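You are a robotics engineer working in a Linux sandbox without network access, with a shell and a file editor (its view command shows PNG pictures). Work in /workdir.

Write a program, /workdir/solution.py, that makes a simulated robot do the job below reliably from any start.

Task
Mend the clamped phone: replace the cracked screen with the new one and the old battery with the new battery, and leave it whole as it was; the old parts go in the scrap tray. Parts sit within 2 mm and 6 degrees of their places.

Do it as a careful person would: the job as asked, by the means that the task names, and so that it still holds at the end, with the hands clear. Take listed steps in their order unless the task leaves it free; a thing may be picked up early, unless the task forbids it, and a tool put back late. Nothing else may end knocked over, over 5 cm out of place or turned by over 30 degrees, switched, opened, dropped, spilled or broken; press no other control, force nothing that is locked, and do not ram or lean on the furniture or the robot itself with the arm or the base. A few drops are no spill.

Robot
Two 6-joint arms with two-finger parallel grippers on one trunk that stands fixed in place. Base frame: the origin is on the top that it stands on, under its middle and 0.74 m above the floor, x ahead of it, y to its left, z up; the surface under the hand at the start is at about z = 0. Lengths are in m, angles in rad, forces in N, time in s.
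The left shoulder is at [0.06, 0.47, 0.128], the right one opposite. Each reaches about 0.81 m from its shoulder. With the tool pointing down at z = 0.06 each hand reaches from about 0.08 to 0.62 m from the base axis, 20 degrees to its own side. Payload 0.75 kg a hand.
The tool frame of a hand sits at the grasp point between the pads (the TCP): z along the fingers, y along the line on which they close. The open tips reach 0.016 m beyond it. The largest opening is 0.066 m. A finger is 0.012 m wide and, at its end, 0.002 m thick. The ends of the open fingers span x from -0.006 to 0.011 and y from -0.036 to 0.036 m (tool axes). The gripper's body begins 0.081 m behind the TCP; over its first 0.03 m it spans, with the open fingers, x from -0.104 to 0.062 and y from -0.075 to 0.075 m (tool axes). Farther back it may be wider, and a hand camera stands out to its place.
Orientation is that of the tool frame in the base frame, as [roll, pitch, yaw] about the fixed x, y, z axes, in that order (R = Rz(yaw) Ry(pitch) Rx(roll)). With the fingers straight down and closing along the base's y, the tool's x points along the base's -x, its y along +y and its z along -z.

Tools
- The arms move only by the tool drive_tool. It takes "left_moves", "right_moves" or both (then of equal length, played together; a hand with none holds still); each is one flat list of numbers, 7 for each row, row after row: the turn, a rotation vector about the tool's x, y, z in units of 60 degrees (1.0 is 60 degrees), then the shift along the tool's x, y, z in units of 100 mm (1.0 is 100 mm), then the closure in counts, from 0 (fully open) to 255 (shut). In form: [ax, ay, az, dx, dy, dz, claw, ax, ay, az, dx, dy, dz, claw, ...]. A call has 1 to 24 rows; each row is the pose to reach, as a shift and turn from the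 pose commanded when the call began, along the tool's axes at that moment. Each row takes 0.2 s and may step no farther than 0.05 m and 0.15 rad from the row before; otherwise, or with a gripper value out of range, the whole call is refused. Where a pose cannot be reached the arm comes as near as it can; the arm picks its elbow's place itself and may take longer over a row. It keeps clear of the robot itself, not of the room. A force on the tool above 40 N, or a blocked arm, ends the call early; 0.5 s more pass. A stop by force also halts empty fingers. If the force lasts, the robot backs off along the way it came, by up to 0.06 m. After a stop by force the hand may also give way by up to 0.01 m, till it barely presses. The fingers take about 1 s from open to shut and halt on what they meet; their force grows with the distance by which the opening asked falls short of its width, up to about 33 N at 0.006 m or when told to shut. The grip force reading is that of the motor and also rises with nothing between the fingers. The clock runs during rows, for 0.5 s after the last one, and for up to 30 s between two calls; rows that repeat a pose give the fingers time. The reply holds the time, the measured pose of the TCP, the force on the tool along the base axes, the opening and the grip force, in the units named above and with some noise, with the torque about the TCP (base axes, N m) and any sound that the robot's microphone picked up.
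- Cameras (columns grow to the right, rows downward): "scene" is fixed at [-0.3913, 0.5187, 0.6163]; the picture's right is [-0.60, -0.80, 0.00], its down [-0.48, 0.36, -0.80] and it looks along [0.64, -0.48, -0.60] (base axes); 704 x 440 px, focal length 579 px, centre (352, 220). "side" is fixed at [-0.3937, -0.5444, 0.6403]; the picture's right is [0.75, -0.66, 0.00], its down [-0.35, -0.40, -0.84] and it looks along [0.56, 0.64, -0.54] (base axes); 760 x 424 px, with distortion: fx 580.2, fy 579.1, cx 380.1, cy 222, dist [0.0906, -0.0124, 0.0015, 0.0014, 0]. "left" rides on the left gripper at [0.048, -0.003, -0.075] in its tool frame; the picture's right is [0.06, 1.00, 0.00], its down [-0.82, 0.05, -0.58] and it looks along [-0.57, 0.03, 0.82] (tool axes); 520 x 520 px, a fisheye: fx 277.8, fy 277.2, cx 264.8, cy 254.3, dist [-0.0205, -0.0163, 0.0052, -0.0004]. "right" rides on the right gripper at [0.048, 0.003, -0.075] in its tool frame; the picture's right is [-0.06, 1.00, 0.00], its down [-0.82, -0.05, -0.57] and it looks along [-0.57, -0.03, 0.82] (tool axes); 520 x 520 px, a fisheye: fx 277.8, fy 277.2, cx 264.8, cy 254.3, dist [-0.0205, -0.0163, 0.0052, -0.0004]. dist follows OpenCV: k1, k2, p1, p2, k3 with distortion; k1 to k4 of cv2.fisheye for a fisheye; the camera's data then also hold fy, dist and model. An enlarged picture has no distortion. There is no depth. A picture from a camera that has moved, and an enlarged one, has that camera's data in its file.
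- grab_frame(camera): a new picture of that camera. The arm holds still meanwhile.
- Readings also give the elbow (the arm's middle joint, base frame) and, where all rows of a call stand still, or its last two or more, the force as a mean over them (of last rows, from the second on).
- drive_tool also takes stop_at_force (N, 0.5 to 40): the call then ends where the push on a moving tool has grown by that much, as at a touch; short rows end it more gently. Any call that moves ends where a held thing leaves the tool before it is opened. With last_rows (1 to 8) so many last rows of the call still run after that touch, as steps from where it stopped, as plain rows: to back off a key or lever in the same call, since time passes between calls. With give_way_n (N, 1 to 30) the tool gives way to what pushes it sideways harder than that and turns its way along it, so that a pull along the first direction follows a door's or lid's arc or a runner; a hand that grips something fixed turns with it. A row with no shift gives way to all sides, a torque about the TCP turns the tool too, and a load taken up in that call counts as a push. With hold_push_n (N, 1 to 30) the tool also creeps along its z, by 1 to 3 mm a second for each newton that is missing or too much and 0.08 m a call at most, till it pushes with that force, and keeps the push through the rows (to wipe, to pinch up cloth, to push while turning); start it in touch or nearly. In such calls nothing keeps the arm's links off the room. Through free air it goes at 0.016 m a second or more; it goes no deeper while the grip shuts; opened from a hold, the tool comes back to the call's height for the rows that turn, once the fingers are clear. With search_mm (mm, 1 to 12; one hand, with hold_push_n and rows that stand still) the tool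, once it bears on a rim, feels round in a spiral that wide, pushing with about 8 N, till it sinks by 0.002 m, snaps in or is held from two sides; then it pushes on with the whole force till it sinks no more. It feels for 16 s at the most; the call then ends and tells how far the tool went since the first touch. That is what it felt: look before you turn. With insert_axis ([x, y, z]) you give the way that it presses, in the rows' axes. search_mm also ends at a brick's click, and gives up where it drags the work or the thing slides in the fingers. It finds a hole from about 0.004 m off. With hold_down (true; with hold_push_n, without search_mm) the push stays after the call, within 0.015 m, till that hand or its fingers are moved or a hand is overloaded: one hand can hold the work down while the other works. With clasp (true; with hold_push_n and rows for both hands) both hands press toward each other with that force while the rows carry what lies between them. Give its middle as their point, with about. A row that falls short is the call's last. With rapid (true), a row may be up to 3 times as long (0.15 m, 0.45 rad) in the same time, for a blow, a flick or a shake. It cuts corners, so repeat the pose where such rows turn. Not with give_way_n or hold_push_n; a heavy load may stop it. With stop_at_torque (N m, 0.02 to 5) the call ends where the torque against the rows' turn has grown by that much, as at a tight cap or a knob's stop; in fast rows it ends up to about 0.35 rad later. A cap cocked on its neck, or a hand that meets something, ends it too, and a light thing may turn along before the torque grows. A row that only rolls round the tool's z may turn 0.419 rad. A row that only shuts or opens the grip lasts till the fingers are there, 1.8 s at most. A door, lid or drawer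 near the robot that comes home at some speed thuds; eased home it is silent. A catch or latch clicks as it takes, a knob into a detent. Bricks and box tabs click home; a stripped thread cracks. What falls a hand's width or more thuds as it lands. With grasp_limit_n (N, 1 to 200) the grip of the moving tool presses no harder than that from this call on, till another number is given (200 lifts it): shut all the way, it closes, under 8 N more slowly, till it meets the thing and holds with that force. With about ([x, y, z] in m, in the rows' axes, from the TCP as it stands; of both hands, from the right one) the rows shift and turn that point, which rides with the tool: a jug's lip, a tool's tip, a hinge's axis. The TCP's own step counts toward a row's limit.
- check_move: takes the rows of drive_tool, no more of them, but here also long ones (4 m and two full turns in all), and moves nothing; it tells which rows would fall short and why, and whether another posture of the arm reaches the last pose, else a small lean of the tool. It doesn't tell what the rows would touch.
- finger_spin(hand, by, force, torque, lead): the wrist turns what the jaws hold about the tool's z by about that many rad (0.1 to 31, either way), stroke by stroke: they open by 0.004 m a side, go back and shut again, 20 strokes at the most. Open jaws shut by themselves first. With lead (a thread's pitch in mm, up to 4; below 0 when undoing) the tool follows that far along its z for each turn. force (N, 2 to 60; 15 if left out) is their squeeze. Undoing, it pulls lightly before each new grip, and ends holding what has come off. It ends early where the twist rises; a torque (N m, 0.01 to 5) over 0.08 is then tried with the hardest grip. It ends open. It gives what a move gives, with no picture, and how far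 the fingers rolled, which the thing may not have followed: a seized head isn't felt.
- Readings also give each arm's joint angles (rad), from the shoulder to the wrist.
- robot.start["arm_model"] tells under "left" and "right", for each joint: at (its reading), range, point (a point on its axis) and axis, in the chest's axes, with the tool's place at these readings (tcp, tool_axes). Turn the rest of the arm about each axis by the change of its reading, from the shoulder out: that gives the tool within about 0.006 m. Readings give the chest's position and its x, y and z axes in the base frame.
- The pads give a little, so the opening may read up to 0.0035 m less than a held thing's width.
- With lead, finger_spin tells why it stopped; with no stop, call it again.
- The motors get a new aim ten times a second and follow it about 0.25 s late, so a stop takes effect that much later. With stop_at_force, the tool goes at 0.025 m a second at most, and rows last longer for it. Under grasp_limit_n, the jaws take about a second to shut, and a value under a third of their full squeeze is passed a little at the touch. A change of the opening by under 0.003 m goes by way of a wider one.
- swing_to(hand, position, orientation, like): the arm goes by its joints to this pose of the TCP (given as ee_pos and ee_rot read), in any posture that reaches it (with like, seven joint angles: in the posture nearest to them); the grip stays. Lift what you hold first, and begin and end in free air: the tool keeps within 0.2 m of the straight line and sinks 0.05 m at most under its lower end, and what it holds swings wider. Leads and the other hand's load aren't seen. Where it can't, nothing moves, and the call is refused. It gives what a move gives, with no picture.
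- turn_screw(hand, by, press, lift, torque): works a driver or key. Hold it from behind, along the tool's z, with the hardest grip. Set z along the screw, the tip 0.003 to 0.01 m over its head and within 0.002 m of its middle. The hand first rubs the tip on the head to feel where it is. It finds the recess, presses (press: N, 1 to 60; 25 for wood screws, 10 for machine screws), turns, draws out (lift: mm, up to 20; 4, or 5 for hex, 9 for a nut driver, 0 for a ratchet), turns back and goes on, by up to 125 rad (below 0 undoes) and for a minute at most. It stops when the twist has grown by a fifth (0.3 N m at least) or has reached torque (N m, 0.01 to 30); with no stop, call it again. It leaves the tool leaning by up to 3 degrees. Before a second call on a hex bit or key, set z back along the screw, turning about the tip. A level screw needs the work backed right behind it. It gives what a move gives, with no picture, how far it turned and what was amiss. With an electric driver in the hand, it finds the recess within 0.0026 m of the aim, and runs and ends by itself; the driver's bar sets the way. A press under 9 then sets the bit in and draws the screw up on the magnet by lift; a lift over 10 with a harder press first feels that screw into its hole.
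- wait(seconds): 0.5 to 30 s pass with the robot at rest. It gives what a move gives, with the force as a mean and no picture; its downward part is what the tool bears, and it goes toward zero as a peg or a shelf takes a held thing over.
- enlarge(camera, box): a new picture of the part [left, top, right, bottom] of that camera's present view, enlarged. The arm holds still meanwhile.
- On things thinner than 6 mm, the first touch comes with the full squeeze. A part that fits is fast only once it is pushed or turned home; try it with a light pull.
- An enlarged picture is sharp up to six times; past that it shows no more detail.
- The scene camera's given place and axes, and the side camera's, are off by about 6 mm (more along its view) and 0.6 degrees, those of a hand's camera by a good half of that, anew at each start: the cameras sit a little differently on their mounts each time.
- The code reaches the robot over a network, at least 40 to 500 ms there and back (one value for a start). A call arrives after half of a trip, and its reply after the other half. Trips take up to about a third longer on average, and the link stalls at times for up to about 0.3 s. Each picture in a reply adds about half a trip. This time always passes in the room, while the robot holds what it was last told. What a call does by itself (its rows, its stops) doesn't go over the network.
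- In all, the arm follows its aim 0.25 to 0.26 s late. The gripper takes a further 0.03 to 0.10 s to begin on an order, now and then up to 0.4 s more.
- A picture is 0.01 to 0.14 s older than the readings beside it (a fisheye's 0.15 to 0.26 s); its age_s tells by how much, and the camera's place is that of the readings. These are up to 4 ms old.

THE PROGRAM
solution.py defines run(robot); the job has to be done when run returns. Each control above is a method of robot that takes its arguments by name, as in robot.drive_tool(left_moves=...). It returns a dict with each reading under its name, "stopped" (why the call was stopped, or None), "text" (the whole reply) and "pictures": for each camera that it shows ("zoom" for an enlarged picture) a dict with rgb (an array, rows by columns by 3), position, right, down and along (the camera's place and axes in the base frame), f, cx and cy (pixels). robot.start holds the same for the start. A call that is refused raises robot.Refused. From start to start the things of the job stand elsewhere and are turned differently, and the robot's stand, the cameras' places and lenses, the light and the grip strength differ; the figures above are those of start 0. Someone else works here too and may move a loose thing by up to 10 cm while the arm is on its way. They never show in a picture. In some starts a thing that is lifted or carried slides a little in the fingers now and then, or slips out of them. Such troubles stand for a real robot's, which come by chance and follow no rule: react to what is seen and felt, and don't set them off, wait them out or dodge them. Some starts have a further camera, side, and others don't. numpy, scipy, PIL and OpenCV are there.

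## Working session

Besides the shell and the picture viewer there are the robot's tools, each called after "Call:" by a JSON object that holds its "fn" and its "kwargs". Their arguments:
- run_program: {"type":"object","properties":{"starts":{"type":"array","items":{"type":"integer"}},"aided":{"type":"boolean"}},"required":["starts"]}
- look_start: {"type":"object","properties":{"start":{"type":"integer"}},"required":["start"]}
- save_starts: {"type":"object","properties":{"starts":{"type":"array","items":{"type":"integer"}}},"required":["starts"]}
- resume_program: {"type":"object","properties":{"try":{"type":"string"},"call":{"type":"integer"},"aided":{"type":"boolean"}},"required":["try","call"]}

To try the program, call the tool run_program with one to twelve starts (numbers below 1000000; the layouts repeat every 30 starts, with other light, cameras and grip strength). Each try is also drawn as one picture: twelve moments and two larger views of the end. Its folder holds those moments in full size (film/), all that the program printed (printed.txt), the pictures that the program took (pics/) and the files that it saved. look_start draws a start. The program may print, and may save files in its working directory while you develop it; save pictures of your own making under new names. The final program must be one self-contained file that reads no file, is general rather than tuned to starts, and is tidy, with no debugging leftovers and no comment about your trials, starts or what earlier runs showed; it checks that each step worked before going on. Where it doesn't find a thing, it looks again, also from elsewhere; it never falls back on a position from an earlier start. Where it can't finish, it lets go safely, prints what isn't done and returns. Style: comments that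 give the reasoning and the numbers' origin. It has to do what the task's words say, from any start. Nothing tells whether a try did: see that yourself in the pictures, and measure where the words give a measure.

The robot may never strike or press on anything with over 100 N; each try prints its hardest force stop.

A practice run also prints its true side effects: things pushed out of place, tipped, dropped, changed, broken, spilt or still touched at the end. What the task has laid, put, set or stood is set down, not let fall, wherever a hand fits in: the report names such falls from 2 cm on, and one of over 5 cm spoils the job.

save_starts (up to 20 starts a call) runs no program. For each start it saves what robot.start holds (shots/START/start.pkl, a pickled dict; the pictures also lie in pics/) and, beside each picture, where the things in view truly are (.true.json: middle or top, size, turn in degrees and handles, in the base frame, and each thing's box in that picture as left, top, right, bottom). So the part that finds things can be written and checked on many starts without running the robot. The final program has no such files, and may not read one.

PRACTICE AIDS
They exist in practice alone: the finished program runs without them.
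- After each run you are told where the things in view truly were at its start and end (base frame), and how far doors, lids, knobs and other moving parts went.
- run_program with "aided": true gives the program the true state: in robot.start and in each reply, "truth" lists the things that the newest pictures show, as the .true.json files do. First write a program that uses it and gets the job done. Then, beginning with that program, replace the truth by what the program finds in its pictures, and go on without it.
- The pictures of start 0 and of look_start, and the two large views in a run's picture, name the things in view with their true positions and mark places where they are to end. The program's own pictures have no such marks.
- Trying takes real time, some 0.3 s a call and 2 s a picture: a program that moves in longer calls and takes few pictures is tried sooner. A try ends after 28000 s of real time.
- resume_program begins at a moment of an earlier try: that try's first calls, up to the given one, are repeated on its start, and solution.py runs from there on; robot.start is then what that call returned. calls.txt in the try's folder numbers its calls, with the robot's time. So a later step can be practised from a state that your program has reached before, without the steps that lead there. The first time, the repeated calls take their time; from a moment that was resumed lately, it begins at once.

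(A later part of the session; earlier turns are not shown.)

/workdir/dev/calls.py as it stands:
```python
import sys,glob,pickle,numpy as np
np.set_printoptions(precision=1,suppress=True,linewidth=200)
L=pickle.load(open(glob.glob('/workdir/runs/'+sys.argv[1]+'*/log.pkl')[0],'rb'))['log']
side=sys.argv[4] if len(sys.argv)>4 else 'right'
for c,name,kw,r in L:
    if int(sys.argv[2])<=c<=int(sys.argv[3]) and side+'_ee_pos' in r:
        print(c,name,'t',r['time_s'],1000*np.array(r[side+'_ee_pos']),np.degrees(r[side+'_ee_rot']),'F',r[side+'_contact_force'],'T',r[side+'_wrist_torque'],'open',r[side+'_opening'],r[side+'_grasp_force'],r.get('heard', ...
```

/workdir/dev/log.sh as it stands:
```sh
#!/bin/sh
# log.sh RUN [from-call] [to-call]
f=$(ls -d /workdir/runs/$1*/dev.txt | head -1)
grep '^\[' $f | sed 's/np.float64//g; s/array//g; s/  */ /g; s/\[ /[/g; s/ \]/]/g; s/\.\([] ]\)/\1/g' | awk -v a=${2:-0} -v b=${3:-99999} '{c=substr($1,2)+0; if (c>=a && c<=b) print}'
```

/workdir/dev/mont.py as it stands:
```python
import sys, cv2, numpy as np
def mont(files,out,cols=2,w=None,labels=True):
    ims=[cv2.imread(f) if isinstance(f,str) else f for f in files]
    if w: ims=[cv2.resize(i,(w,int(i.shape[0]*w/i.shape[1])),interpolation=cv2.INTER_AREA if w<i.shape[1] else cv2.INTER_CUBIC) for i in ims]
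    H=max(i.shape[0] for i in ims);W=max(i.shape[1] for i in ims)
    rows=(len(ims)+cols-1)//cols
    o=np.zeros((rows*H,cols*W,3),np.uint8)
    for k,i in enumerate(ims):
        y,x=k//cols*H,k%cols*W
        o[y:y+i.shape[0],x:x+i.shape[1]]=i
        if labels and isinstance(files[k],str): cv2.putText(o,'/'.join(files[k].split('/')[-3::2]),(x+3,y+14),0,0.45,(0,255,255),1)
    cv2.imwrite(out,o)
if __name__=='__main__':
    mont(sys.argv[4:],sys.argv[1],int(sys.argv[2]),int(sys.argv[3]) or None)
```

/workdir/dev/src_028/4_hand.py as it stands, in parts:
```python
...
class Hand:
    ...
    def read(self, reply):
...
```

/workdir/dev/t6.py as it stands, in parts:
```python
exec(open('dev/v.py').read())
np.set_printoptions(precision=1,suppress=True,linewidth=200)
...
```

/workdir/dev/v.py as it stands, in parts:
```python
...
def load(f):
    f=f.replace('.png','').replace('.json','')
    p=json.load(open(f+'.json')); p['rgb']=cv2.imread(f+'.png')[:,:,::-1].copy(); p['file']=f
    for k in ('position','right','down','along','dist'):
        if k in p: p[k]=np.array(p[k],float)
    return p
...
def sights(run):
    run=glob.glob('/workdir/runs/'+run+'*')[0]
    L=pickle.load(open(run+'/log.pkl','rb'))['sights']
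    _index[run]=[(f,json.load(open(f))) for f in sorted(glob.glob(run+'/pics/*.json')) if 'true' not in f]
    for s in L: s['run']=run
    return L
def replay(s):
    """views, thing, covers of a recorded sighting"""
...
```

```bash
cd /workdir; python3 dev/calls.py 029_start10 203 223 left; python3 dev/calls.py 029_start10 269 278 right;  python3 dev/calls.py 030_start25 192 203 left; dev/log.sh 030_start25 192 206 | grep -v 'glide\|errors' | cut -c1-150;  dev/log.sh 030_start25 380 463 | grep -v 'glide\|errors' | cut -c1-150
```

```text
203 drive_tool t 368.4 [192.5  -5.7  40.7] [-179.3   -0.8   89.3] F [0.1, 0.1, -1.7] T [0.04, 0.01, -0.07] open 0.0328 32.7  
206 drive_tool t 371.7 [191.1  -7.3  42. ] [-179.2    1.2   89.3] F [0.9, -3.1, 0.3] T [-0.04, -0.04, 0.0] open 0.0328 33.2  
207 drive_tool t 373.5 [192.4  -5.9  40.5] [-179.2    1.    89.3] F [1.4, -6.6, -0.8] T [0.02, 0.03, 0.0] open 0.0328 32.8  
208 drive_tool t 375.4 [190.6  -5.9  41. ] [-179.1    0.9   89.2] F [-0.1, -0.7, -0.8] T [0.05, 0.0, 0.0] open 0.0328 32.8  
211 drive_tool t 378.6 [192.4  -5.9  39.8] [-179.     1.1   89.5] F [0.7, -0.5, -0.4] T [-0.03, -0.02, 0.06] open 0.0328 32.9  
212 drive_tool t 380.4 [192.5  -6.4  40.1] [-179.1    1.2   89.3] F [-0.7, 0.6, -0.7] T [-0.05, -0.04, 0.04] open 0.0328 33.1  
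213 drive_tool t 382.3 [192.   -5.3  40. ] [-179.     0.9   89.3] F [1.1, -0.7, -0.9] T [0.04, -0.01, -0.02] open 0.0328 33.2  
214 drive_tool t 384.2 [192.4  -4.   40.2] [-179.1    0.4   89.1] F [-0.8, 3.4, -1.4] T [-0.03, -0.1, -0.04] open 0.0328 32.8  
215 drive_tool t 386.1 [191.5  -7.2  41.5] [-179.2    1.2   89.1] F [1.3, -4.1, 0.2] T [0.06, 0.06, 0.03] open 0.0328 32.7  
216 drive_tool t 387.9 [190.7  -4.4  39.5] [-179.1    0.7   89.1] F [-0.1, 0.1, -0.7] T [-0.01, 0.01, -0.03] open 0.0328 32.7  
217 drive_tool t 389.8 [191.2  -5.6  39.9] [-179.2    1.    89.1] F [1.0, -4.3, -0.8] T [0.03, 0.02, 0.01] open 0.0328 32.9  
220 drive_tool t 393.1 [191.4  -4.5  38.5] [-179.2    0.6   89.4] F [-0.5, 2.0, -0.3] T [0.05, 0.01, -0.01] open 0.0328 33.3  
221 drive_tool t 395.1 [191.1  -4.4  37.8] [-179.1    0.5   89.4] F [-1.2, 3.1, 5.8] T [-0.11, -0.04, 0.01] open 0.0328 33.3  
222 swing_to t 396.2 [191.   -4.2  37.9] [-179.1    0.5   89.4] F [0.4, 1.2, -0.1] T [-0.11, -0.04, 0.02] open 0.0328 33.0  
223 drive_tool t 397.6 [191.1  -4.7  38. ] [-179.1    0.6   89.4] F [0.6, -0.3, 0.3] T [0.02, 0.02, -0.01] open 0.0398 0.1  
269 drive_tool t 472.4 [190.    4.6  41.3] [-179.2    1.4  -89. ] F [-0.1, 0.1, -1.8] T [0.05, 0.01, -0.05] open 0.033 33.0  
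272 drive_tool t 475.7 [190.4   5.2  38.3] [-179.2    1.4  -88.7] F [1.2, 3.8, -1.3] T [-0.02, -0.01, -0.03] open 0.033 33.4  
275 drive_tool t 479.0 [190.6   3.3  37.1] [-179.1    0.6  -88.7] F [-0.6, -3.7, -0.6] T [0.06, -0.01, 0.05] open 0.033 33.0  
276 drive_tool t 481.1 [190.6   3.2  36.6] [-179.1    0.7  -88.7] F [1.2, 1.7, 4.9] T [-0.1, 0.02, 0.02] open 0.033 32.9  
277 swing_to t 482.3 [190.4   2.1  36.7] [-179.2    0.3  -88.7] F [-0.6, -3.8, -1.1] T [0.02, -0.03, -0.05] open 0.033 33.4  
278 drive_tool t 483.9 [189.9   3.7  36.9] [-179.3    0.8  -88.8] F [-0.1, 0.7, -0.2] T [-0.03, -0.04, -0.05] open 0.0397 0.0  
193 drive_tool t 310.0 [295.    0.2  41.9] [-178.1   -0.7   90.5] F [-1.6, 3.6, -2.1] T [-0.02, -0.02, 0.02] open 0.0328 33.4  
196 drive_tool t 312.5 [295.5  -0.1  40.4] [-178.2   -0.9   90.5] F [-1.8, 4.7, -1.6] T [-0.05, -0.01, 0.02] open 0.0328 32.7  
199 drive_tool t 314.9 [296.   -1.6  38.4] [-177.7   -0.3   90.9] F [-1.4, 1.6, 0.0] T [-0.14, -0.02, 0.03] open 0.0328 33.0  
200 drive_tool t 316.8 [296.2  -1.6  37.3] [-177.8   -0.3   90.9] F [-2.2, 4.5, 4.5] T [-0.2, -0.11, 0.0] open 0.0328 33.3  
201 swing_to t 317.7 [296.5  -1.8  37.3] [-177.8   -0.4   90.8] F [0.4, -3.3, -0.8] T [0.05, 0.07, -0.01] open 0.0328 32.7  
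202 drive_tool t 318.9 [297.3  -2.4  37.1] [-178.1   -0.3   90.8] F [3.1, -6.1, -0.2] T [0.0, 0.09, -0.03] open 0.0396 0.0  
203 drive_tool t 321.2 [297.2  -2.5  64.2] [-178.    -0.2   90.7] F [1.7, -3.2, -0.6] T [0.05, -0.03, 0.02] open 0.0396 0.1  
[192 307.3] follow clamp 0.72 moved [0.17 -0.65 -0.16] [-0.1 -0.2 -0.1] 
[192 307.3] follow new battery 0.91 moved [-0.04 0.44 -0.03] [-0.1 0 -0.1] in clamp [-0.64 -9.02 29.5] [0.1 0.3 -0.2]
[192 307.3] hold [-0.08 0.48 3.87] [-0.3 0 -0.1]
[193 310.0] settle left 1 [1.2 -1.06 0.89] [0.3 0.3 -0]
[195 310.0] follow clamp 0.76 moved [-0.14 0.98 -0.15] [0.3 0.1 0.1] 
[195 310.0] follow new battery 0.89 moved [0.1 -0.05 -0] [-0.1 -0 0] in clamp [-0.89 -10.69 30.62] [-0.1 0.1 -0.1]
[195 310.0] hold [0.03 0.43 3.87] [-0.4 0 -0.1]
[196 312.5] settle left 1 [0.03 -0.36 -0.86] [-0 0.1 0.2]
[198 312.5] follow clamp 0.94 moved [-0.27 -0.07 0.26] [-0.1 0.1 0] 
[198 312.5] follow new battery 0.85 moved [-0.16 0.07 0.04] [0 -0.4 -0.1] in clamp [-0.31 -10.88 28.93] [0.3 -0.5 -0.3]
[198 312.5] hold [-0.13 0.49 3.91] [-0.3 -0.4 -0.2]
[200 316.8] push 3 tip [0.34 -12.98 21.86] [[-2.2, 4.5, 4.5] 32.800000000000004
[202 318.9] open left 40 -> 39.6 0.0
[205 321.2] follow clamp 0.89 moved [-0.1 -0.16 -0.16] [-0 0.1 -0] 
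[205 321.2] follow new battery 0.89 moved [0.25 -0.13 -0.19] [-1.4 0 0] in clamp [0.47 -12.62 25.57] [-1.7 -0.1 0.2]
[205 321.2] off_seat 2.20
[205 321.2] off_seat 2.20
[205 321.2] off_seat 2.20
[205 321.2] !!!! TROUBLE the new battery sits 2.2 mm off its place
[380 571.4] touch left 3 [0.96 -0.6 0.7] [0.2 0.1 0]
[381 571.4] follow new screen 0.94 moved [-0.02 0.27 -0.19] [-0.1 0.1 0] in clamp [176.18 154.03 10.89] [-0.4 -0.5 -6.9]
[382 573.5] open left 0 -> 58.7 33.0
[384 577.6] follow new screen 1.00 moved [-0.62 -0.41 0.19] [-0.1 0.2 0.1] in clamp [176.26 153.11 49.35] [-0.5 -0.5 -6.9]
[384 577.6] hold [0.01 -0.67 4.62] [-0.3 0.1 0]
[386 582.1] follow clamp 1.00 moved [0.08 0.89 -0.32] [0 -0 0.1] 
[386 582.1] follow new screen 0.98 moved [0.06 -0 0.03] [0 0.2 -0] in clamp [-42.46 -0.22 46.59] [0.3 0.5 -0.2]
[386 582.1] hold [0.07 -0.67 4.64] [-0.3 0.3 0]
[388 584.5] follow clamp 0.00 moved [0.08 -0.01 0.07] [0 -0 -0] 
[388 584.5] follow new screen 1.00 moved [-0 0.01 -0.04] [-0.1 -0.1 -0] in clamp [3.28 0.65 45.75] [-0 0 -0]
[388 584.5] hold [0.06 -0.66 4.6] [-0.3 0.2 0]
[389 586.6] settle left 1 [0.46 1.21 0.02] [0.1 0.3 -0.1]
[390 586.6] follow clamp 0.00 moved [-0.13 0 -0.01] [0 -0 0] 
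[390 586.6] follow new screen 0.99 moved [-0.01 0.01 -0.01] [-0 -0 -0] in clamp [1.22 0.45 37.68] [0.3 0.1 0.1]
[390 586.6] hold [0.06 -0.65 4.59] [-0.3 0.2 0]
[397 598.7] settle left 7 [0.25 -0.38 0.02] [-0 0.1 0.1]
[398 598.7] follow clamp 0.00 moved [-0.04 0 0.01] [0 -0 0] 
[398 598.7] follow new screen 1.00 moved [0.01 0.14 -0.2] [-0.3 0 0.1] in clamp [-0.37 0.38 34.49] [-0.2 0 0]
[398 598.7] hold [0.07 -0.52 4.39] [-0.6 0.3 0.1]
[400 602.5] HEARD snap
[400 602.5] push 3 tip [-0.15 0.34 25.24] [-12 [-3.4, 5.0, 4.6] 58.7
[402 604.6] open left 65.6 -> 66.4 0.1
[405 606.9] follow clamp 0.50 moved [-0.07 -0.75 0.1] [-0 0 -0.1] 
[405 606.9] follow new screen 0.55 moved [0.64 -0.32 -0.03] [-0.1 0.4 0.4] in clamp [0.54 -0.54 29.6] [-0.2 0.4 0.5]
[405 606.9] off_seat 1.63
[405 606.9] off_seat 1.63
[405 606.9] off_seat 1.63
[405 606.9] !!!! TROUBLE the new screen sits 1.6 mm off its place
[407 610.1] open right 66.0 -> 65.7 0.1
[409 612.1] open left 66.0 -> 66.4 0.1
[409 612.1] ==== STEP 9 put on the new screen
[409 612.1] off_seat 1.63
[409 612.1] grasp new screen left along 0 way 1
[409 612.1] grasp new screen left along 0 way 1
[411 614.3] follow clamp 1.00 moved [-0.4 -0.43 0.58] [-0.2 0 -0.1] 
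[411 614.3] follow new screen 0.89 moved [-0.47 0.23 -0.28] [0.2 -0.3 -0.5] in clamp [0.07 -0.31 29.31] [-0 0.2 0]
[417 624.7] settle left 6 [-0.29 -0.1 0.9] [0.1 -0.1 -0.1]
[418 624.7] follow clamp 1.00 moved [0.19 -0.01 -0.05] [-0 -0 0] 
[418 624.7] follow new screen 0.77 moved [-0.01 0.08 0.01] [0 -0.1 -0] in clamp [0.07 -0.23 29.32] [-0 0.1 0]
[421 630.3] touch left 3 [1.27 -0.53 1.88] [0.3 0.5 0]
[422 630.3] follow clamp 1.00 moved [-0.04 0.03 0.01] [0 -0 -0] 
[422 630.3] follow new screen 0.78 moved [0.09 0.08 0.26] [-0.2 -0 0.2] in clamp [0.16 -0.15 29.58] [-0.2 0 0.2]
[423 632.5] touch left 1 [-1.8 0.74 -0.01] [-0.1 -0.2 0.1]
[424 632.5] follow clamp 1.00 moved [0.06 -0.02 -0.01] [0 -0 0] 
[424 632.5] follow new screen 0.74 moved [0.39 -0.11 1.03] [-0.9 0.4 0.3] in clamp [0.54 -0.25 30.61] [-1.1 0.4 0.5]
[424 632.5] !!!! TROUBLE the fingertips are 5.2 mm down the sides of the new screen
[426 634.8] open right 66.0 -> 65.7 0.0
[428 636.8] open left 72.4 -> 66.4 0.1
[430 640.1] open left 66.0 -> 66.4 0.0
[430 640.1] ==== STEP 9 put on the new screen
[430 640.1] off_seat 3.15
[430 640.1] grasp new screen left along 0 way 1
[430 640.1] grasp new screen left along 0 way 1
[432 642.3] follow clamp 1.00 moved [-0.34 0.07 0.05] [0.1 -0 -0] 
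[432 642.3] follow new screen 0.97 moved [-0.41 0.15 -1.22] [1 -0.2 -0.4] in clamp [0.13 -0.14 29.39] [-0.1 0.2 0.1]
[434 646.1] settle left 2 [0.05 0.37 -0.13] [-0.1 -0.1 0]
[435 646.1] follow clamp 1.00 moved [0.27 -0.02 -0.17] [-0.1 -0 -0] 
[435 646.1] follow new screen 0.78 moved [-0.05 -0.09 -0.05] [0.1 -0.1 -0.1] in clamp [0.07 -0.22 29.35] [-0 0.1 0]
[438 651.6] touch left 3 [-0.05 -0.09 -0.59] [-0 0 0.2]
[439 651.6] follow clamp 1.00 moved [0.04 -0 0.03] [0 -0 0] 
[439 651.6] follow new screen 0.84 moved [-0.02 0.08 0.04] [-0 -0.2 -0] in clamp [0.05 -0.14 29.38] [-0.1 -0.1 -0]
[440 653.8] open left 0 -> 58.5 33.1
[441 656.6] HEARD pop
[442 656.6] follow clamp 0.00 moved [0.02 -0.01 -0.01] [-0 -0 -0] 
[442 656.6] follow new screen 1.00 moved [0.07 -0.02 0.04] [0 0.2 0.1] in clamp [0.2 -1.12 48.15] [-0.2 0.1 0.1]
[442 656.6] hold [0.05 -0.11 3.62] [0 0 0.3]
[444 659.0] follow clamp 0.97 moved [0.16 0.72 -0.29] [0 0 0.1] 
[444 659.0] follow new screen 0.96 moved [0.01 0 0] [-0 0.1 -0] in clamp [-42.3 -2.2 45.05] [-0.1 0 -0.2]
[444 659.0] hold [0.06 -0.11 3.62] [0 0.1 0.3]
[446 661.3] follow clamp 0.00 moved [-0.05 -0.71 -0.17] [0 0 0] 
[446 661.3] follow new screen 1.00 moved [0 -0.02 0] [0 0 -0] in clamp [1.51 2.75 47.66] [0.3 0.1 0.4]
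[446 661.3] hold [0.07 -0.12 3.62] [0 0.1 0.3]
[447 663.4] settle left 1 [0.99 -0.95 0.31] [0.1 0.3 -0.1]
[448 663.4] follow clamp 0.00 moved [-0.05 0 0.04] [0 -0 0] 
[448 663.4] follow new screen 1.00 moved [0.1 0.05 -0.06] [-0.1 -0 0.1] in clamp [-0.83 1.03 37.33] [0.2 0.1 0.2]
[448 663.4] hold [0.17 -0.07 3.56] [-0.1 0.1 0.4]
[452 670.5] settle left 4 [-0.12 -0.02 0.05] [-0 0.1 0.1]
[453 670.5] follow clamp 0.00 moved [-0.01 0 0.01] [0 -0 -0] 
[453 670.5] follow new screen 1.00 moved [0.06 -0 0.02] [0 0 0.1] in clamp [0.04 -0.13 34.67] [0.1 -0 -0]
[453 670.5] hold [0.23 -0.07 3.58] [-0.1 0.1 0.4]
[455 674.2] HEARD snap
[455 674.2] push 3 tip [0 -0.81 26.01] [127 [0.4, 0.8, 5.8] 58.5
[457 676.7] open left 65.6 -> 65.6 0.1
[460 679.0] follow clamp 1.00 moved [-0.25 -0.75 0.07] [-0 0 -0] 
[460 679.0] follow new screen 1.00 moved [-0.12 0.77 -0.19] [0.1 0.2 -0.2] in clamp [0.09 -0.11 29.39] [0 0.1 -0.1]
[460 679.0] off_seat 0.33
[460 679.0] off_seat 0.33
[463 689.9] END cpu 58
```

```bash
cd /workdir; cat > dev/n1.py <<'E'
import glob,pickle,numpy as np
np.set_printoptions(precision=1,suppress=True,linewidth=200)
for d in sorted(glob.glob('runs/028*')+glob.glob('runs/029*')+glob.glob('runs/030*'),key=lambda d:int(d.split('start')[1])):
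    L=pickle.load(open(d+'/log.pkl','rb'))['log']
    last=None; idle={'left':[], 'right':[]}; same=[]; dts=[]
    for c,name,kw,r in L:
        if 'left_ee_pos' not in r: continue
        if last is not None:
            for s in ('left','right'):
                dp=1000*(np.array(r[s+'_ee_pos'])-last[s+'_ee_pos'])
                mv=kw.get(s+'_moves')
                if name=='drive_tool' and mv is None: idle[s].append(np.abs(dp).max())
                elif name=='drive_tool' and len(mv)==14 and not any(mv[:6]): same.append(dp)
        last=r
    same=np.array(same)
    print(d[5:], 'idle max %.1f mean %.2f'%(max(idle['left']+idle['right']),np.mean(idle['left']+idle['right'])), 'same-pose call rms',np.sqrt((same**2).mean(0)),'max',np.abs(same).max(0),len(same))
E
python3 dev/n1.py
```

```text
028_start1 idle max 0.6 mean 0.06 same-pose call rms [0.4 0.5 0.1] max [1.3 1.5 0.4] 28
028_start2 idle max 0.6 mean 0.04 same-pose call rms [0.6 0.4 0.1] max [2.3 0.9 0.2] 24
028_start3 idle max 0.9 mean 0.05 same-pose call rms [0.4 0.5 0.1] max [1.  1.6 0.3] 24
028_start4 idle max 0.8 mean 0.05 same-pose call rms [0.3 0.4 0.4] max [1.  1.  1.9] 24
028_start5 idle max 0.4 mean 0.04 same-pose call rms [0.4 0.6 0.3] max [1.5 1.3 1.8] 35
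028_start6 idle max 0.5 mean 0.06 same-pose call rms [0.2 0.4 0.1] max [0.6 0.8 0.3] 24
029_start7 idle max 0.4 mean 0.05 same-pose call rms [0.5 0.6 0.2] max [1.9 1.5 0.5] 24
029_start8 idle max 0.6 mean 0.05 same-pose call rms [0.4 0.5 0.2] max [0.8 1.6 0.7] 30
029_start9 idle max 0.7 mean 0.08 same-pose call rms [0.5 0.5 0.2] max [2.  1.3 0.4] 28
029_start10 idle max 0.7 mean 0.06 same-pose call rms [0.4 0.7 0.2] max [1.4 2.  0.4] 45
029_start11 idle max 1.0 mean 0.05 same-pose call rms [0.5 0.5 0.3] max [2.4 1.7 1.1] 47
029_start12 idle max 0.5 mean 0.08 same-pose call rms [0.4 0.5 0.1] max [1.2 1.3 0.4] 27
029_start13 idle max 0.5 mean 0.04 same-pose call rms [0.4 0.7 0.7] max [1.1 1.5 2.2] 24
029_start14 idle max 0.5 mean 0.06 same-pose call rms [0.2 0.3 0.1] max [0.7 1.4 0.2] 22
029_start15 idle max 0.5 mean 0.06 same-pose call rms [0.3 0.6 0.2] max [0.9 2.3 0.4] 24
029_start16 idle max 0.4 mean 0.04 same-pose call rms [0.3 0.4 0.2] max [1.  1.1 0.4] 24
029_start17 idle max 0.4 mean 0.05 same-pose call rms [0.3 0.5 0.1] max [1.1 1.1 0.2] 29
029_start18 idle max 0.5 mean 0.04 same-pose call rms [0.3 0.5 0.2] max [0.9 1.4 0.6] 29
030_start19 idle max 0.4 mean 0.04 same-pose call rms [0.4 0.5 0.3] max [1.6 1.2 1.6] 30
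030_start20 idle max 0.3 mean 0.04 same-pose call rms [0.3 0.5 0.1] max [0.7 1.6 0.2] 24
030_start21 idle max 0.8 mean 0.06 same-pose call rms [0.4 0.5 0.1] max [1.2 1.3 0.3] 24
030_start22 idle max 0.5 mean 0.05 same-pose call rms [0.4 0.6 0.2] max [0.9 1.  0.7] 26
030_start23 idle max 0.8 mean 0.06 same-pose call rms [0.3 0.4 0.7] max [0.8 1.1 3.6] 29
030_start24 idle max 0.8 mean 0.07 same-pose call rms [0.4 0.5 0.2] max [0.9 1.4 0.4] 26
030_start25 idle max 0.5 mean 0.06 same-pose call rms [0.4 0.5 0.3] max [1.  1.1 0.9] 36
030_start26 idle max 0.8 mean 0.05 same-pose call rms [0.4 0.5 0.2] max [1.2 1.8 0.9] 27
030_start27 idle max 0.4 mean 0.07 same-pose call rms [0.2 0.3 0.2] max [0.7 1.1 0.8] 25
030_start28 idle max 0.8 mean 0.04 same-pose call rms [0.5 0.3 0.2] max [1.2 0.9 0.4] 24
030_start29 idle max 0.4 mean 0.04 same-pose call rms [0.5 0.5 0.1] max [1.1 1.3 0.3] 24
030_start30 idle max 0.5 mean 0.05 same-pose call rms [0.4 0.4 0.4] max [1.1 1.  1.8] 24
```

```bash
cd /workdir; ls runs/030_start25/o04*; python3 dev/mont.py dev/m1.png 2 640 runs/030_start25/o0405_*.jpg runs/030_start25/o0418_new*.jpg runs/030_start25/o0424_new*.jpg; ls runs/029_start18/o00[89]* runs/030_start23/o027*; python3 dev/mont.py dev/m2.png 1 1100 runs/029_start18/o0090_coil*.jpg runs/030_start23/o0277_coil*.jpg; dev/log.sh 029_start18 76 130 | grep -v 'glide\|errors' | cut -c1-150; dev/log.sh 030_start23 262 292 | grep -v 'glide\|errors' | cut -c1-150
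```

```text
runs/030_start25/o0405_clamp.jpg
runs/030_start25/o0405_new_screen.jpg
runs/030_start25/o0418_new_screen.jpg
runs/030_start25/o0422_new_screen.jpg
runs/030_start25/o0424_new_screen.jpg
runs/030_start25/o0435_new_screen.jpg
runs/030_start25/o0442_clamp.jpg
runs/030_start25/o0446_clamp.jpg
runs/030_start25/o0448_clamp.jpg
runs/030_start25/o0453_clamp.jpg
runs/029_start18/o0090_clamp.jpg
runs/029_start18/o0090_coil_plate.jpg
runs/030_start23/o0277_coil_plate.jpg
[76 123.9] follow clamp 0.98 moved [-0.01 0.06 -0.24] [-0.1 -0.1 0] 
[81 132.5] settle left 5 [1 -0.58 0.52] [0.2 0.2 -0.2]
[83 132.5] follow clamp 0.96 moved [0.02 0.11 -0.01] [0 0 -0.1] 
[84 134.6] touch left 1 [-0.37 -0.32 -0.34] [0 -0.2 0.1]
[86 134.6] follow clamp 0.98 moved [0.1 -0.34 -0.17] [-0.1 -0.1 -0] 
[87 136.8] open left 0 -> 41.9 27.5
[88 139.9] HEARD pop
[90 139.9] follow clamp 0.71 moved [-0.07 0.19 0.04] [-0 -0.2 -0.2] 
[90 139.9] follow coil plate 0.49 moved [-0.45 0.71 0.02] [0.4 -0 0.1] in clamp [-0.19 -10.49 46.92] [0.3 0.2 0.3]
[90 139.9] !!!! TROUBLE the coil plate is not where it was
[92 142.4] open right 66.0 -> 66.0 0.0
[97 149.0] open left 48.6 -> 48.7 0.0
[99 152.4] open left 66.0 -> 65.9 0.1
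[99 152.4] ==== STEP 3 take out the coil plate
[103 160.8] follow clamp 1.00 moved [-0.72 1.2 0.16] [0.2 0.3 0.4] 
[103 160.8] search coil plate 0.88 (([290.5, 46.3, 28.1]), (178.9), (0.7)) [0.293, 0.049, 0.026]
[103 160.8] search coil plate 0.88 (([290.5, 46.3, 28.2]), (178.9), (0.6)) [0.293, 0.049, 0.026]
[105 166.5] follow clamp 0.99 moved [0.18 -0.82 0.96] [0 -0.1 0.1] 
[105 166.5] grasp coil plate left along -0 way -1
[109 177.8] open left 48.6 -> 48.7 0.0
[111 177.8] follow clamp 0.94 moved [0.38 0.53 -0.45] [-0.1 0.2 -0.3] 
[111 177.8] follow coil plate 0.82 moved [0.1 -0.1 0.15] [0.2 -0 0] in clamp [-0.33 -10.81 28.23] [-0.5 -0.5 179.9]
[111 177.8] grasp coil plate left along -0 way -1
[114 181.3] follow clamp 0.95 moved [-0.23 0.04 0] [-0.1 -0.1 0.1] 
[114 181.3] follow coil plate 0.84 moved [-0.04 0.06 -0.14] [0.2 -0.1 0] in clamp [-0.29 -10.87 28.09] [-0.3 -0.2 179.9]
[116 185.2] settle left 2 [-0.76 0.49 -0.58] [-0.3 -0.2 0]
[118 185.2] follow clamp 0.96 moved [0.03 -0.19 -0.16] [-0 -0.1 0] 
[118 185.2] follow coil plate 0.85 moved [-0.02 0.02 -0.08] [0 -0.1 0] in clamp [-0.27 -10.89 28.01] [-0.1 -0.1 179.9]
[119 187.6] touch left 1 [-0.06 -0.33 -0.4] [-0.1 -0.1 -0.1]
[121 187.6] follow clamp 0.97 moved [-0.13 -0.04 -0.09] [-0.1 -0.1 0] 
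[121 187.6] follow coil plate 0.85 moved [-0.04 -0.01 0.13] [-0.1 -0 -0] in clamp [-0.23 -10.88 28.14] [-0 -0.3 179.9]
[122 190.1] open left 0 -> 41.9 27.6
[125 192.9] follow clamp 0.93 moved [0.17 0.15 -0.19] [-0.1 0.1 -0] 
[125 192.9] follow coil plate 0.71 moved [0.32 -0.42 0.23] [-0.3 0.1 -0.2] in clamp [-0.78 -10.42 48.28] [-0.3 -0.7 179.8]
[125 192.9] hold [-0.01 -0.05 3.76] [-0.3 0.2 -0.2]
[128 196.2] follow coil plate 0.99 moved [0 -0.02 -0.12] [0.3 -0.3 0.1] in clamp [-98.07 -92.05 46.44] [0.5 0.5 179.9]
[128 196.2] hold [-0.01 -0.07 3.65] [0.1 -0.1 -0.1]
[130 201.0] touch left 1 [0.36 0.4 -1.12] [-0 -0.1 -0]
[262 419.6] follow clamp 0.83 moved [-0.07 -0.22 -0.04] [0 -0.1 0.1] 
[262 419.6] follow coil plate 0.93 moved [-0.05 0.01 0.01] [-0 0 -0] in clamp [-96.01 2.26 3.58] [0.4 0.4 0]
[265 426.2] touch left 3 [0.27 0.06 -0.67] [-0 0.1 -0]
[267 426.2] follow clamp 0.80 moved [0.01 0.38 -0.06] [-0 -0 -0.1] 
[267 426.2] follow coil plate 0.72 moved [-0.13 0.76 0.03] [0.5 0 0.1] in clamp [-96.14 3.02 3.62] [0.9 0.4 0.1]
[268 429.0] touch left 1 [-0.12 0.37 -0.33] [-0.1 -0 -0.1]
[270 429.0] follow clamp 0.83 moved [0.27 -0.36 0.22] [0.1 -0 0] 
[270 429.0] follow coil plate 0.93 moved [0.29 -0.73 -0.16] [-0.4 -0.1 -0.1] in clamp [-95.85 2.3 3.45] [0.5 0.4 -0]
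[271 431.4] open left 0 -> 41.8 33.3
[274 436.2] follow clamp 0.92 moved [-0.58 -0.29 -0.56] [-0 -0 -0] 
[274 436.2] follow coil plate 0.99 moved [-0.15 0.3 0.13] [-0.3 0 0.1] in clamp [-95.89 2.66 47.6] [0.4 0.5 -0.1]
[274 436.2] hold [0.03 -0.65 3.67] [-0.6 0 -0.1]
[277 439.4] follow clamp 0.97 moved [-0.48 -0.07 0.47] [-0 0.2 -0.2] 
[277 439.4] follow coil plate 0.48 moved [0.1 0.08 0.6] [-0.9 -0.3 0.2] in clamp [-38.9 -10.16 44.94] [-0.7 -0.1 0.4]
[277 439.4] !!!! TROUBLE the coil plate is not where it was
[279 443.1] open right 66.0 -> 66.0 0.0
[284 451.3] open left 48.6 -> 48.8 0.1
[286 455.5] open left 66.0 -> 65.6 0.0
[286 455.5] ==== STEP 8 put back the coil plate
[290 464.4] follow clamp 0.99 moved [-1.5 -0.45 -0.96] [0.1 -0.3 0.1] 
[290 464.4] search coil plate 1.00 (([146.4, 67.1, 4.8]), (-0.9), (0.5)) [0.146, 0.062, 0.002]
[290 464.4] search coil plate 1.00 (([146.4, 67.1, 5]), (179.1), (0.6)) [0.146, 0.062, 0.002]
[290 464.4] off_seat 100.34
[290 464.4] grasp coil plate left along -0 way 1
```

View /workdir/dev/m1.png

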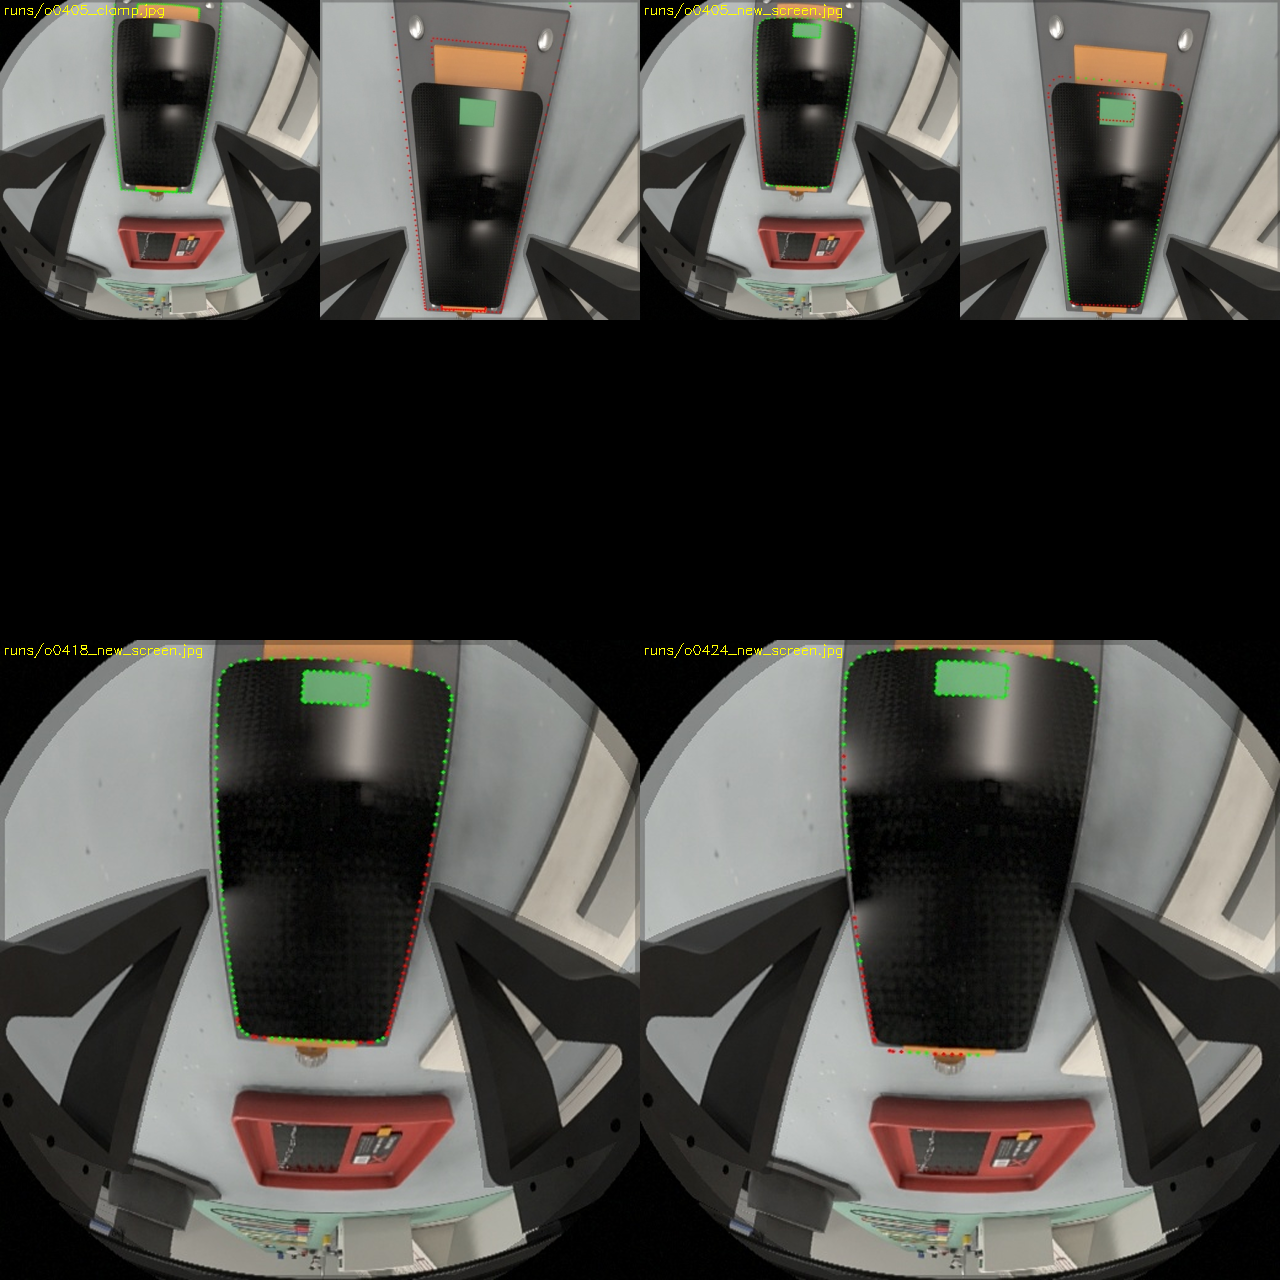

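View /workdir/dev/m2.png

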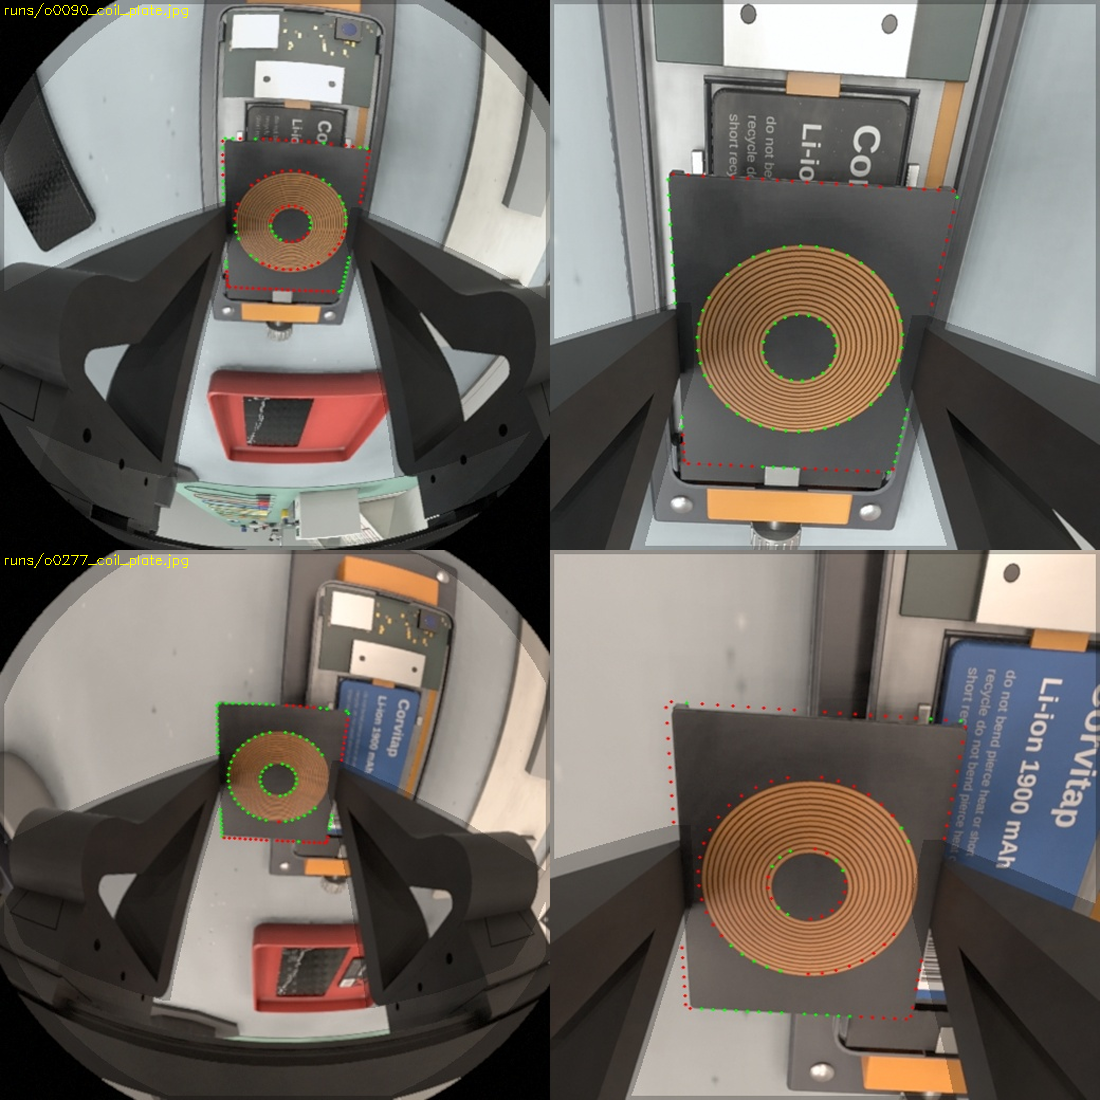

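```bash
cd /workdir; cat > dev/n2.py <<'E'
exec(open('dev/v.py').read())
import re
def info(run, calls):
    d=glob.glob('runs/'+run)[0]
    S=[s for s in sights(run) if s['call'] in calls and len(s['poses'])==2]
    for s in S[:1]:
        views,thing,cov=replay(s)
        a,b=[load(v.file) for v in views]
        print(run,s['call'],'zoom-whole pos',1000*(b['position']-a['position']),'ages',a.get('age_s'),b.get('age_s'),{k:v for k,v in b.items() if k not in('rgb','position','right','down','along')})
info('030_start25',[405]); info('029_start18',[90]); info('030_start23',[277]); info('030_start23',[274]); info('030_start23',[267])
# statistics: how far the camera moved between whole and zoom
for d in ['030_start25','029_start18','030_start23','029_start10','028_start3']:
    out=[]
    for s in sights(d):
        if len(s['poses'])==2: out.append((np.linalg.norm((s['poses'][0]-s['poses'][1])[:3,3]),s['score']))
    out=np.array(out); print(d,len(out),'moved pct50,90,max',np.percentile(out[:,0],[50,90,100]),'score when moved>0.25',out[out[:,0]>.25,1])
E
python3 dev/n2.py; python3 dev/calls.py 030_start23 271 280 left; sed -n 274,279p runs/030_start23/calls.txt
```

```text
030_start25 405 zoom-whole pos [0.  0.2 0.2] ages 0.244 0.218 {'f': 290.2, 'cx': 244.0, 'cy': 443.1, 'age_s': 0.218, 'file': '/workdir/runs/030_start25/pics/451_zoom'}
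029_start18 90 zoom-whole pos [-0.2  0.5  0.1] ages 0.191 0.191 {'f': 502.8, 'cx': 215.5, 'cy': 403.2, 'age_s': 0.191, 'file': '/workdir/runs/029_start18/pics/110_zoom'}
030_start23 277 zoom-whole pos [ 0.3 -0.4 -0.1] ages 0.227 0.216 {'f': 586.7, 'cx': 249.2, 'cy': 398.1, 'age_s': 0.216, 'file': '/workdir/runs/030_start23/pics/318_zoom'}
030_start23 274 zoom-whole pos [0. 0. 0.] ages 0.215 0.214 {'f': 584.5, 'cx': 248.0, 'cy': 394.9, 'age_s': 0.214, 'file': '/workdir/runs/030_start23/pics/315_zoom'}
030_start23 267 zoom-whole pos [0. 0. 0.] ages 0.225 0.224 {'f': 582.6, 'cx': 250.8, 'cy': 399.8, 'age_s': 0.224, 'file': '/workdir/runs/030_start23/pics/308_zoom'}
030_start25 101 moved pct50,90,max [0.   0.1  0.36] score when moved>0.25 [0.98 0.92 0.5  0.55]
029_start18 88 moved pct50,90,max [0.   0.14 0.55] score when moved>0.25 [0.71 0.49 0.56]
030_start23 99 moved pct50,90,max [0.   0.14 0.7 ] score when moved>0.25 [0.97 0.87 0.53 0.97 0.48 0.97]
029_start10 107 moved pct50,90,max [0.1  0.14 1.6 ] score when moved>0.25 [0.86 0.54 0.9  0.97 0.94 0.98]
028_start3 75 moved pct50,90,max [0.   0.14 0.24] score when moved>0.25 []
271 drive_tool t 431.4 [150.1  64.1  14.2] [-179.7   -1.6   91.8] F [-0.7, 1.0, 0.8] T [-0.08, 0.01, 0.02] open 0.0418 33.3  
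272 drive_tool t 436.2 [149.7  63.8  57.8] [-179.7   -1.8   91.7] F [0.6, -3.8, -0.6] T [0.04, -0.03, 0.02] open 0.0418 33.2  
275 drive_tool t 439.4 [206.   50.6  54.9] [-179.8   -1.6   91.8] F [-0.5, 1.5, -1.2] T [-0.1, -0.01, -0.04] open 0.0418 32.9  
278 swing_to t 441.5 [206.8  50.2  55.3] [-180.    -1.5   92. ] F [1.5, -1.4, -1.3] T [0.08, 0.07, -0.05] open 0.0418 32.8  
279 drive_tool t 443.1 [206.8  50.1  55.4] [-180.    -1.4   92. ] F [1.5, -1.1, -0.5] T [0.03, 0.08, -0.06] open 0.0418 33.1  
280 swing_to t 444.1 [206.5  50.7  55.4] [-180.    -1.6   92. ] F [-0.3, 1.4, -0.8] T [-0.07, -0.04, 0.0] open 0.0418 33.1  
274 436.8 s enlarge
275 439.4 s drive_tool
276 439.6 s grab_frame
277 440.0 s enlarge
278 441.5 s swing_to
279 443.1 s drive_tool
```

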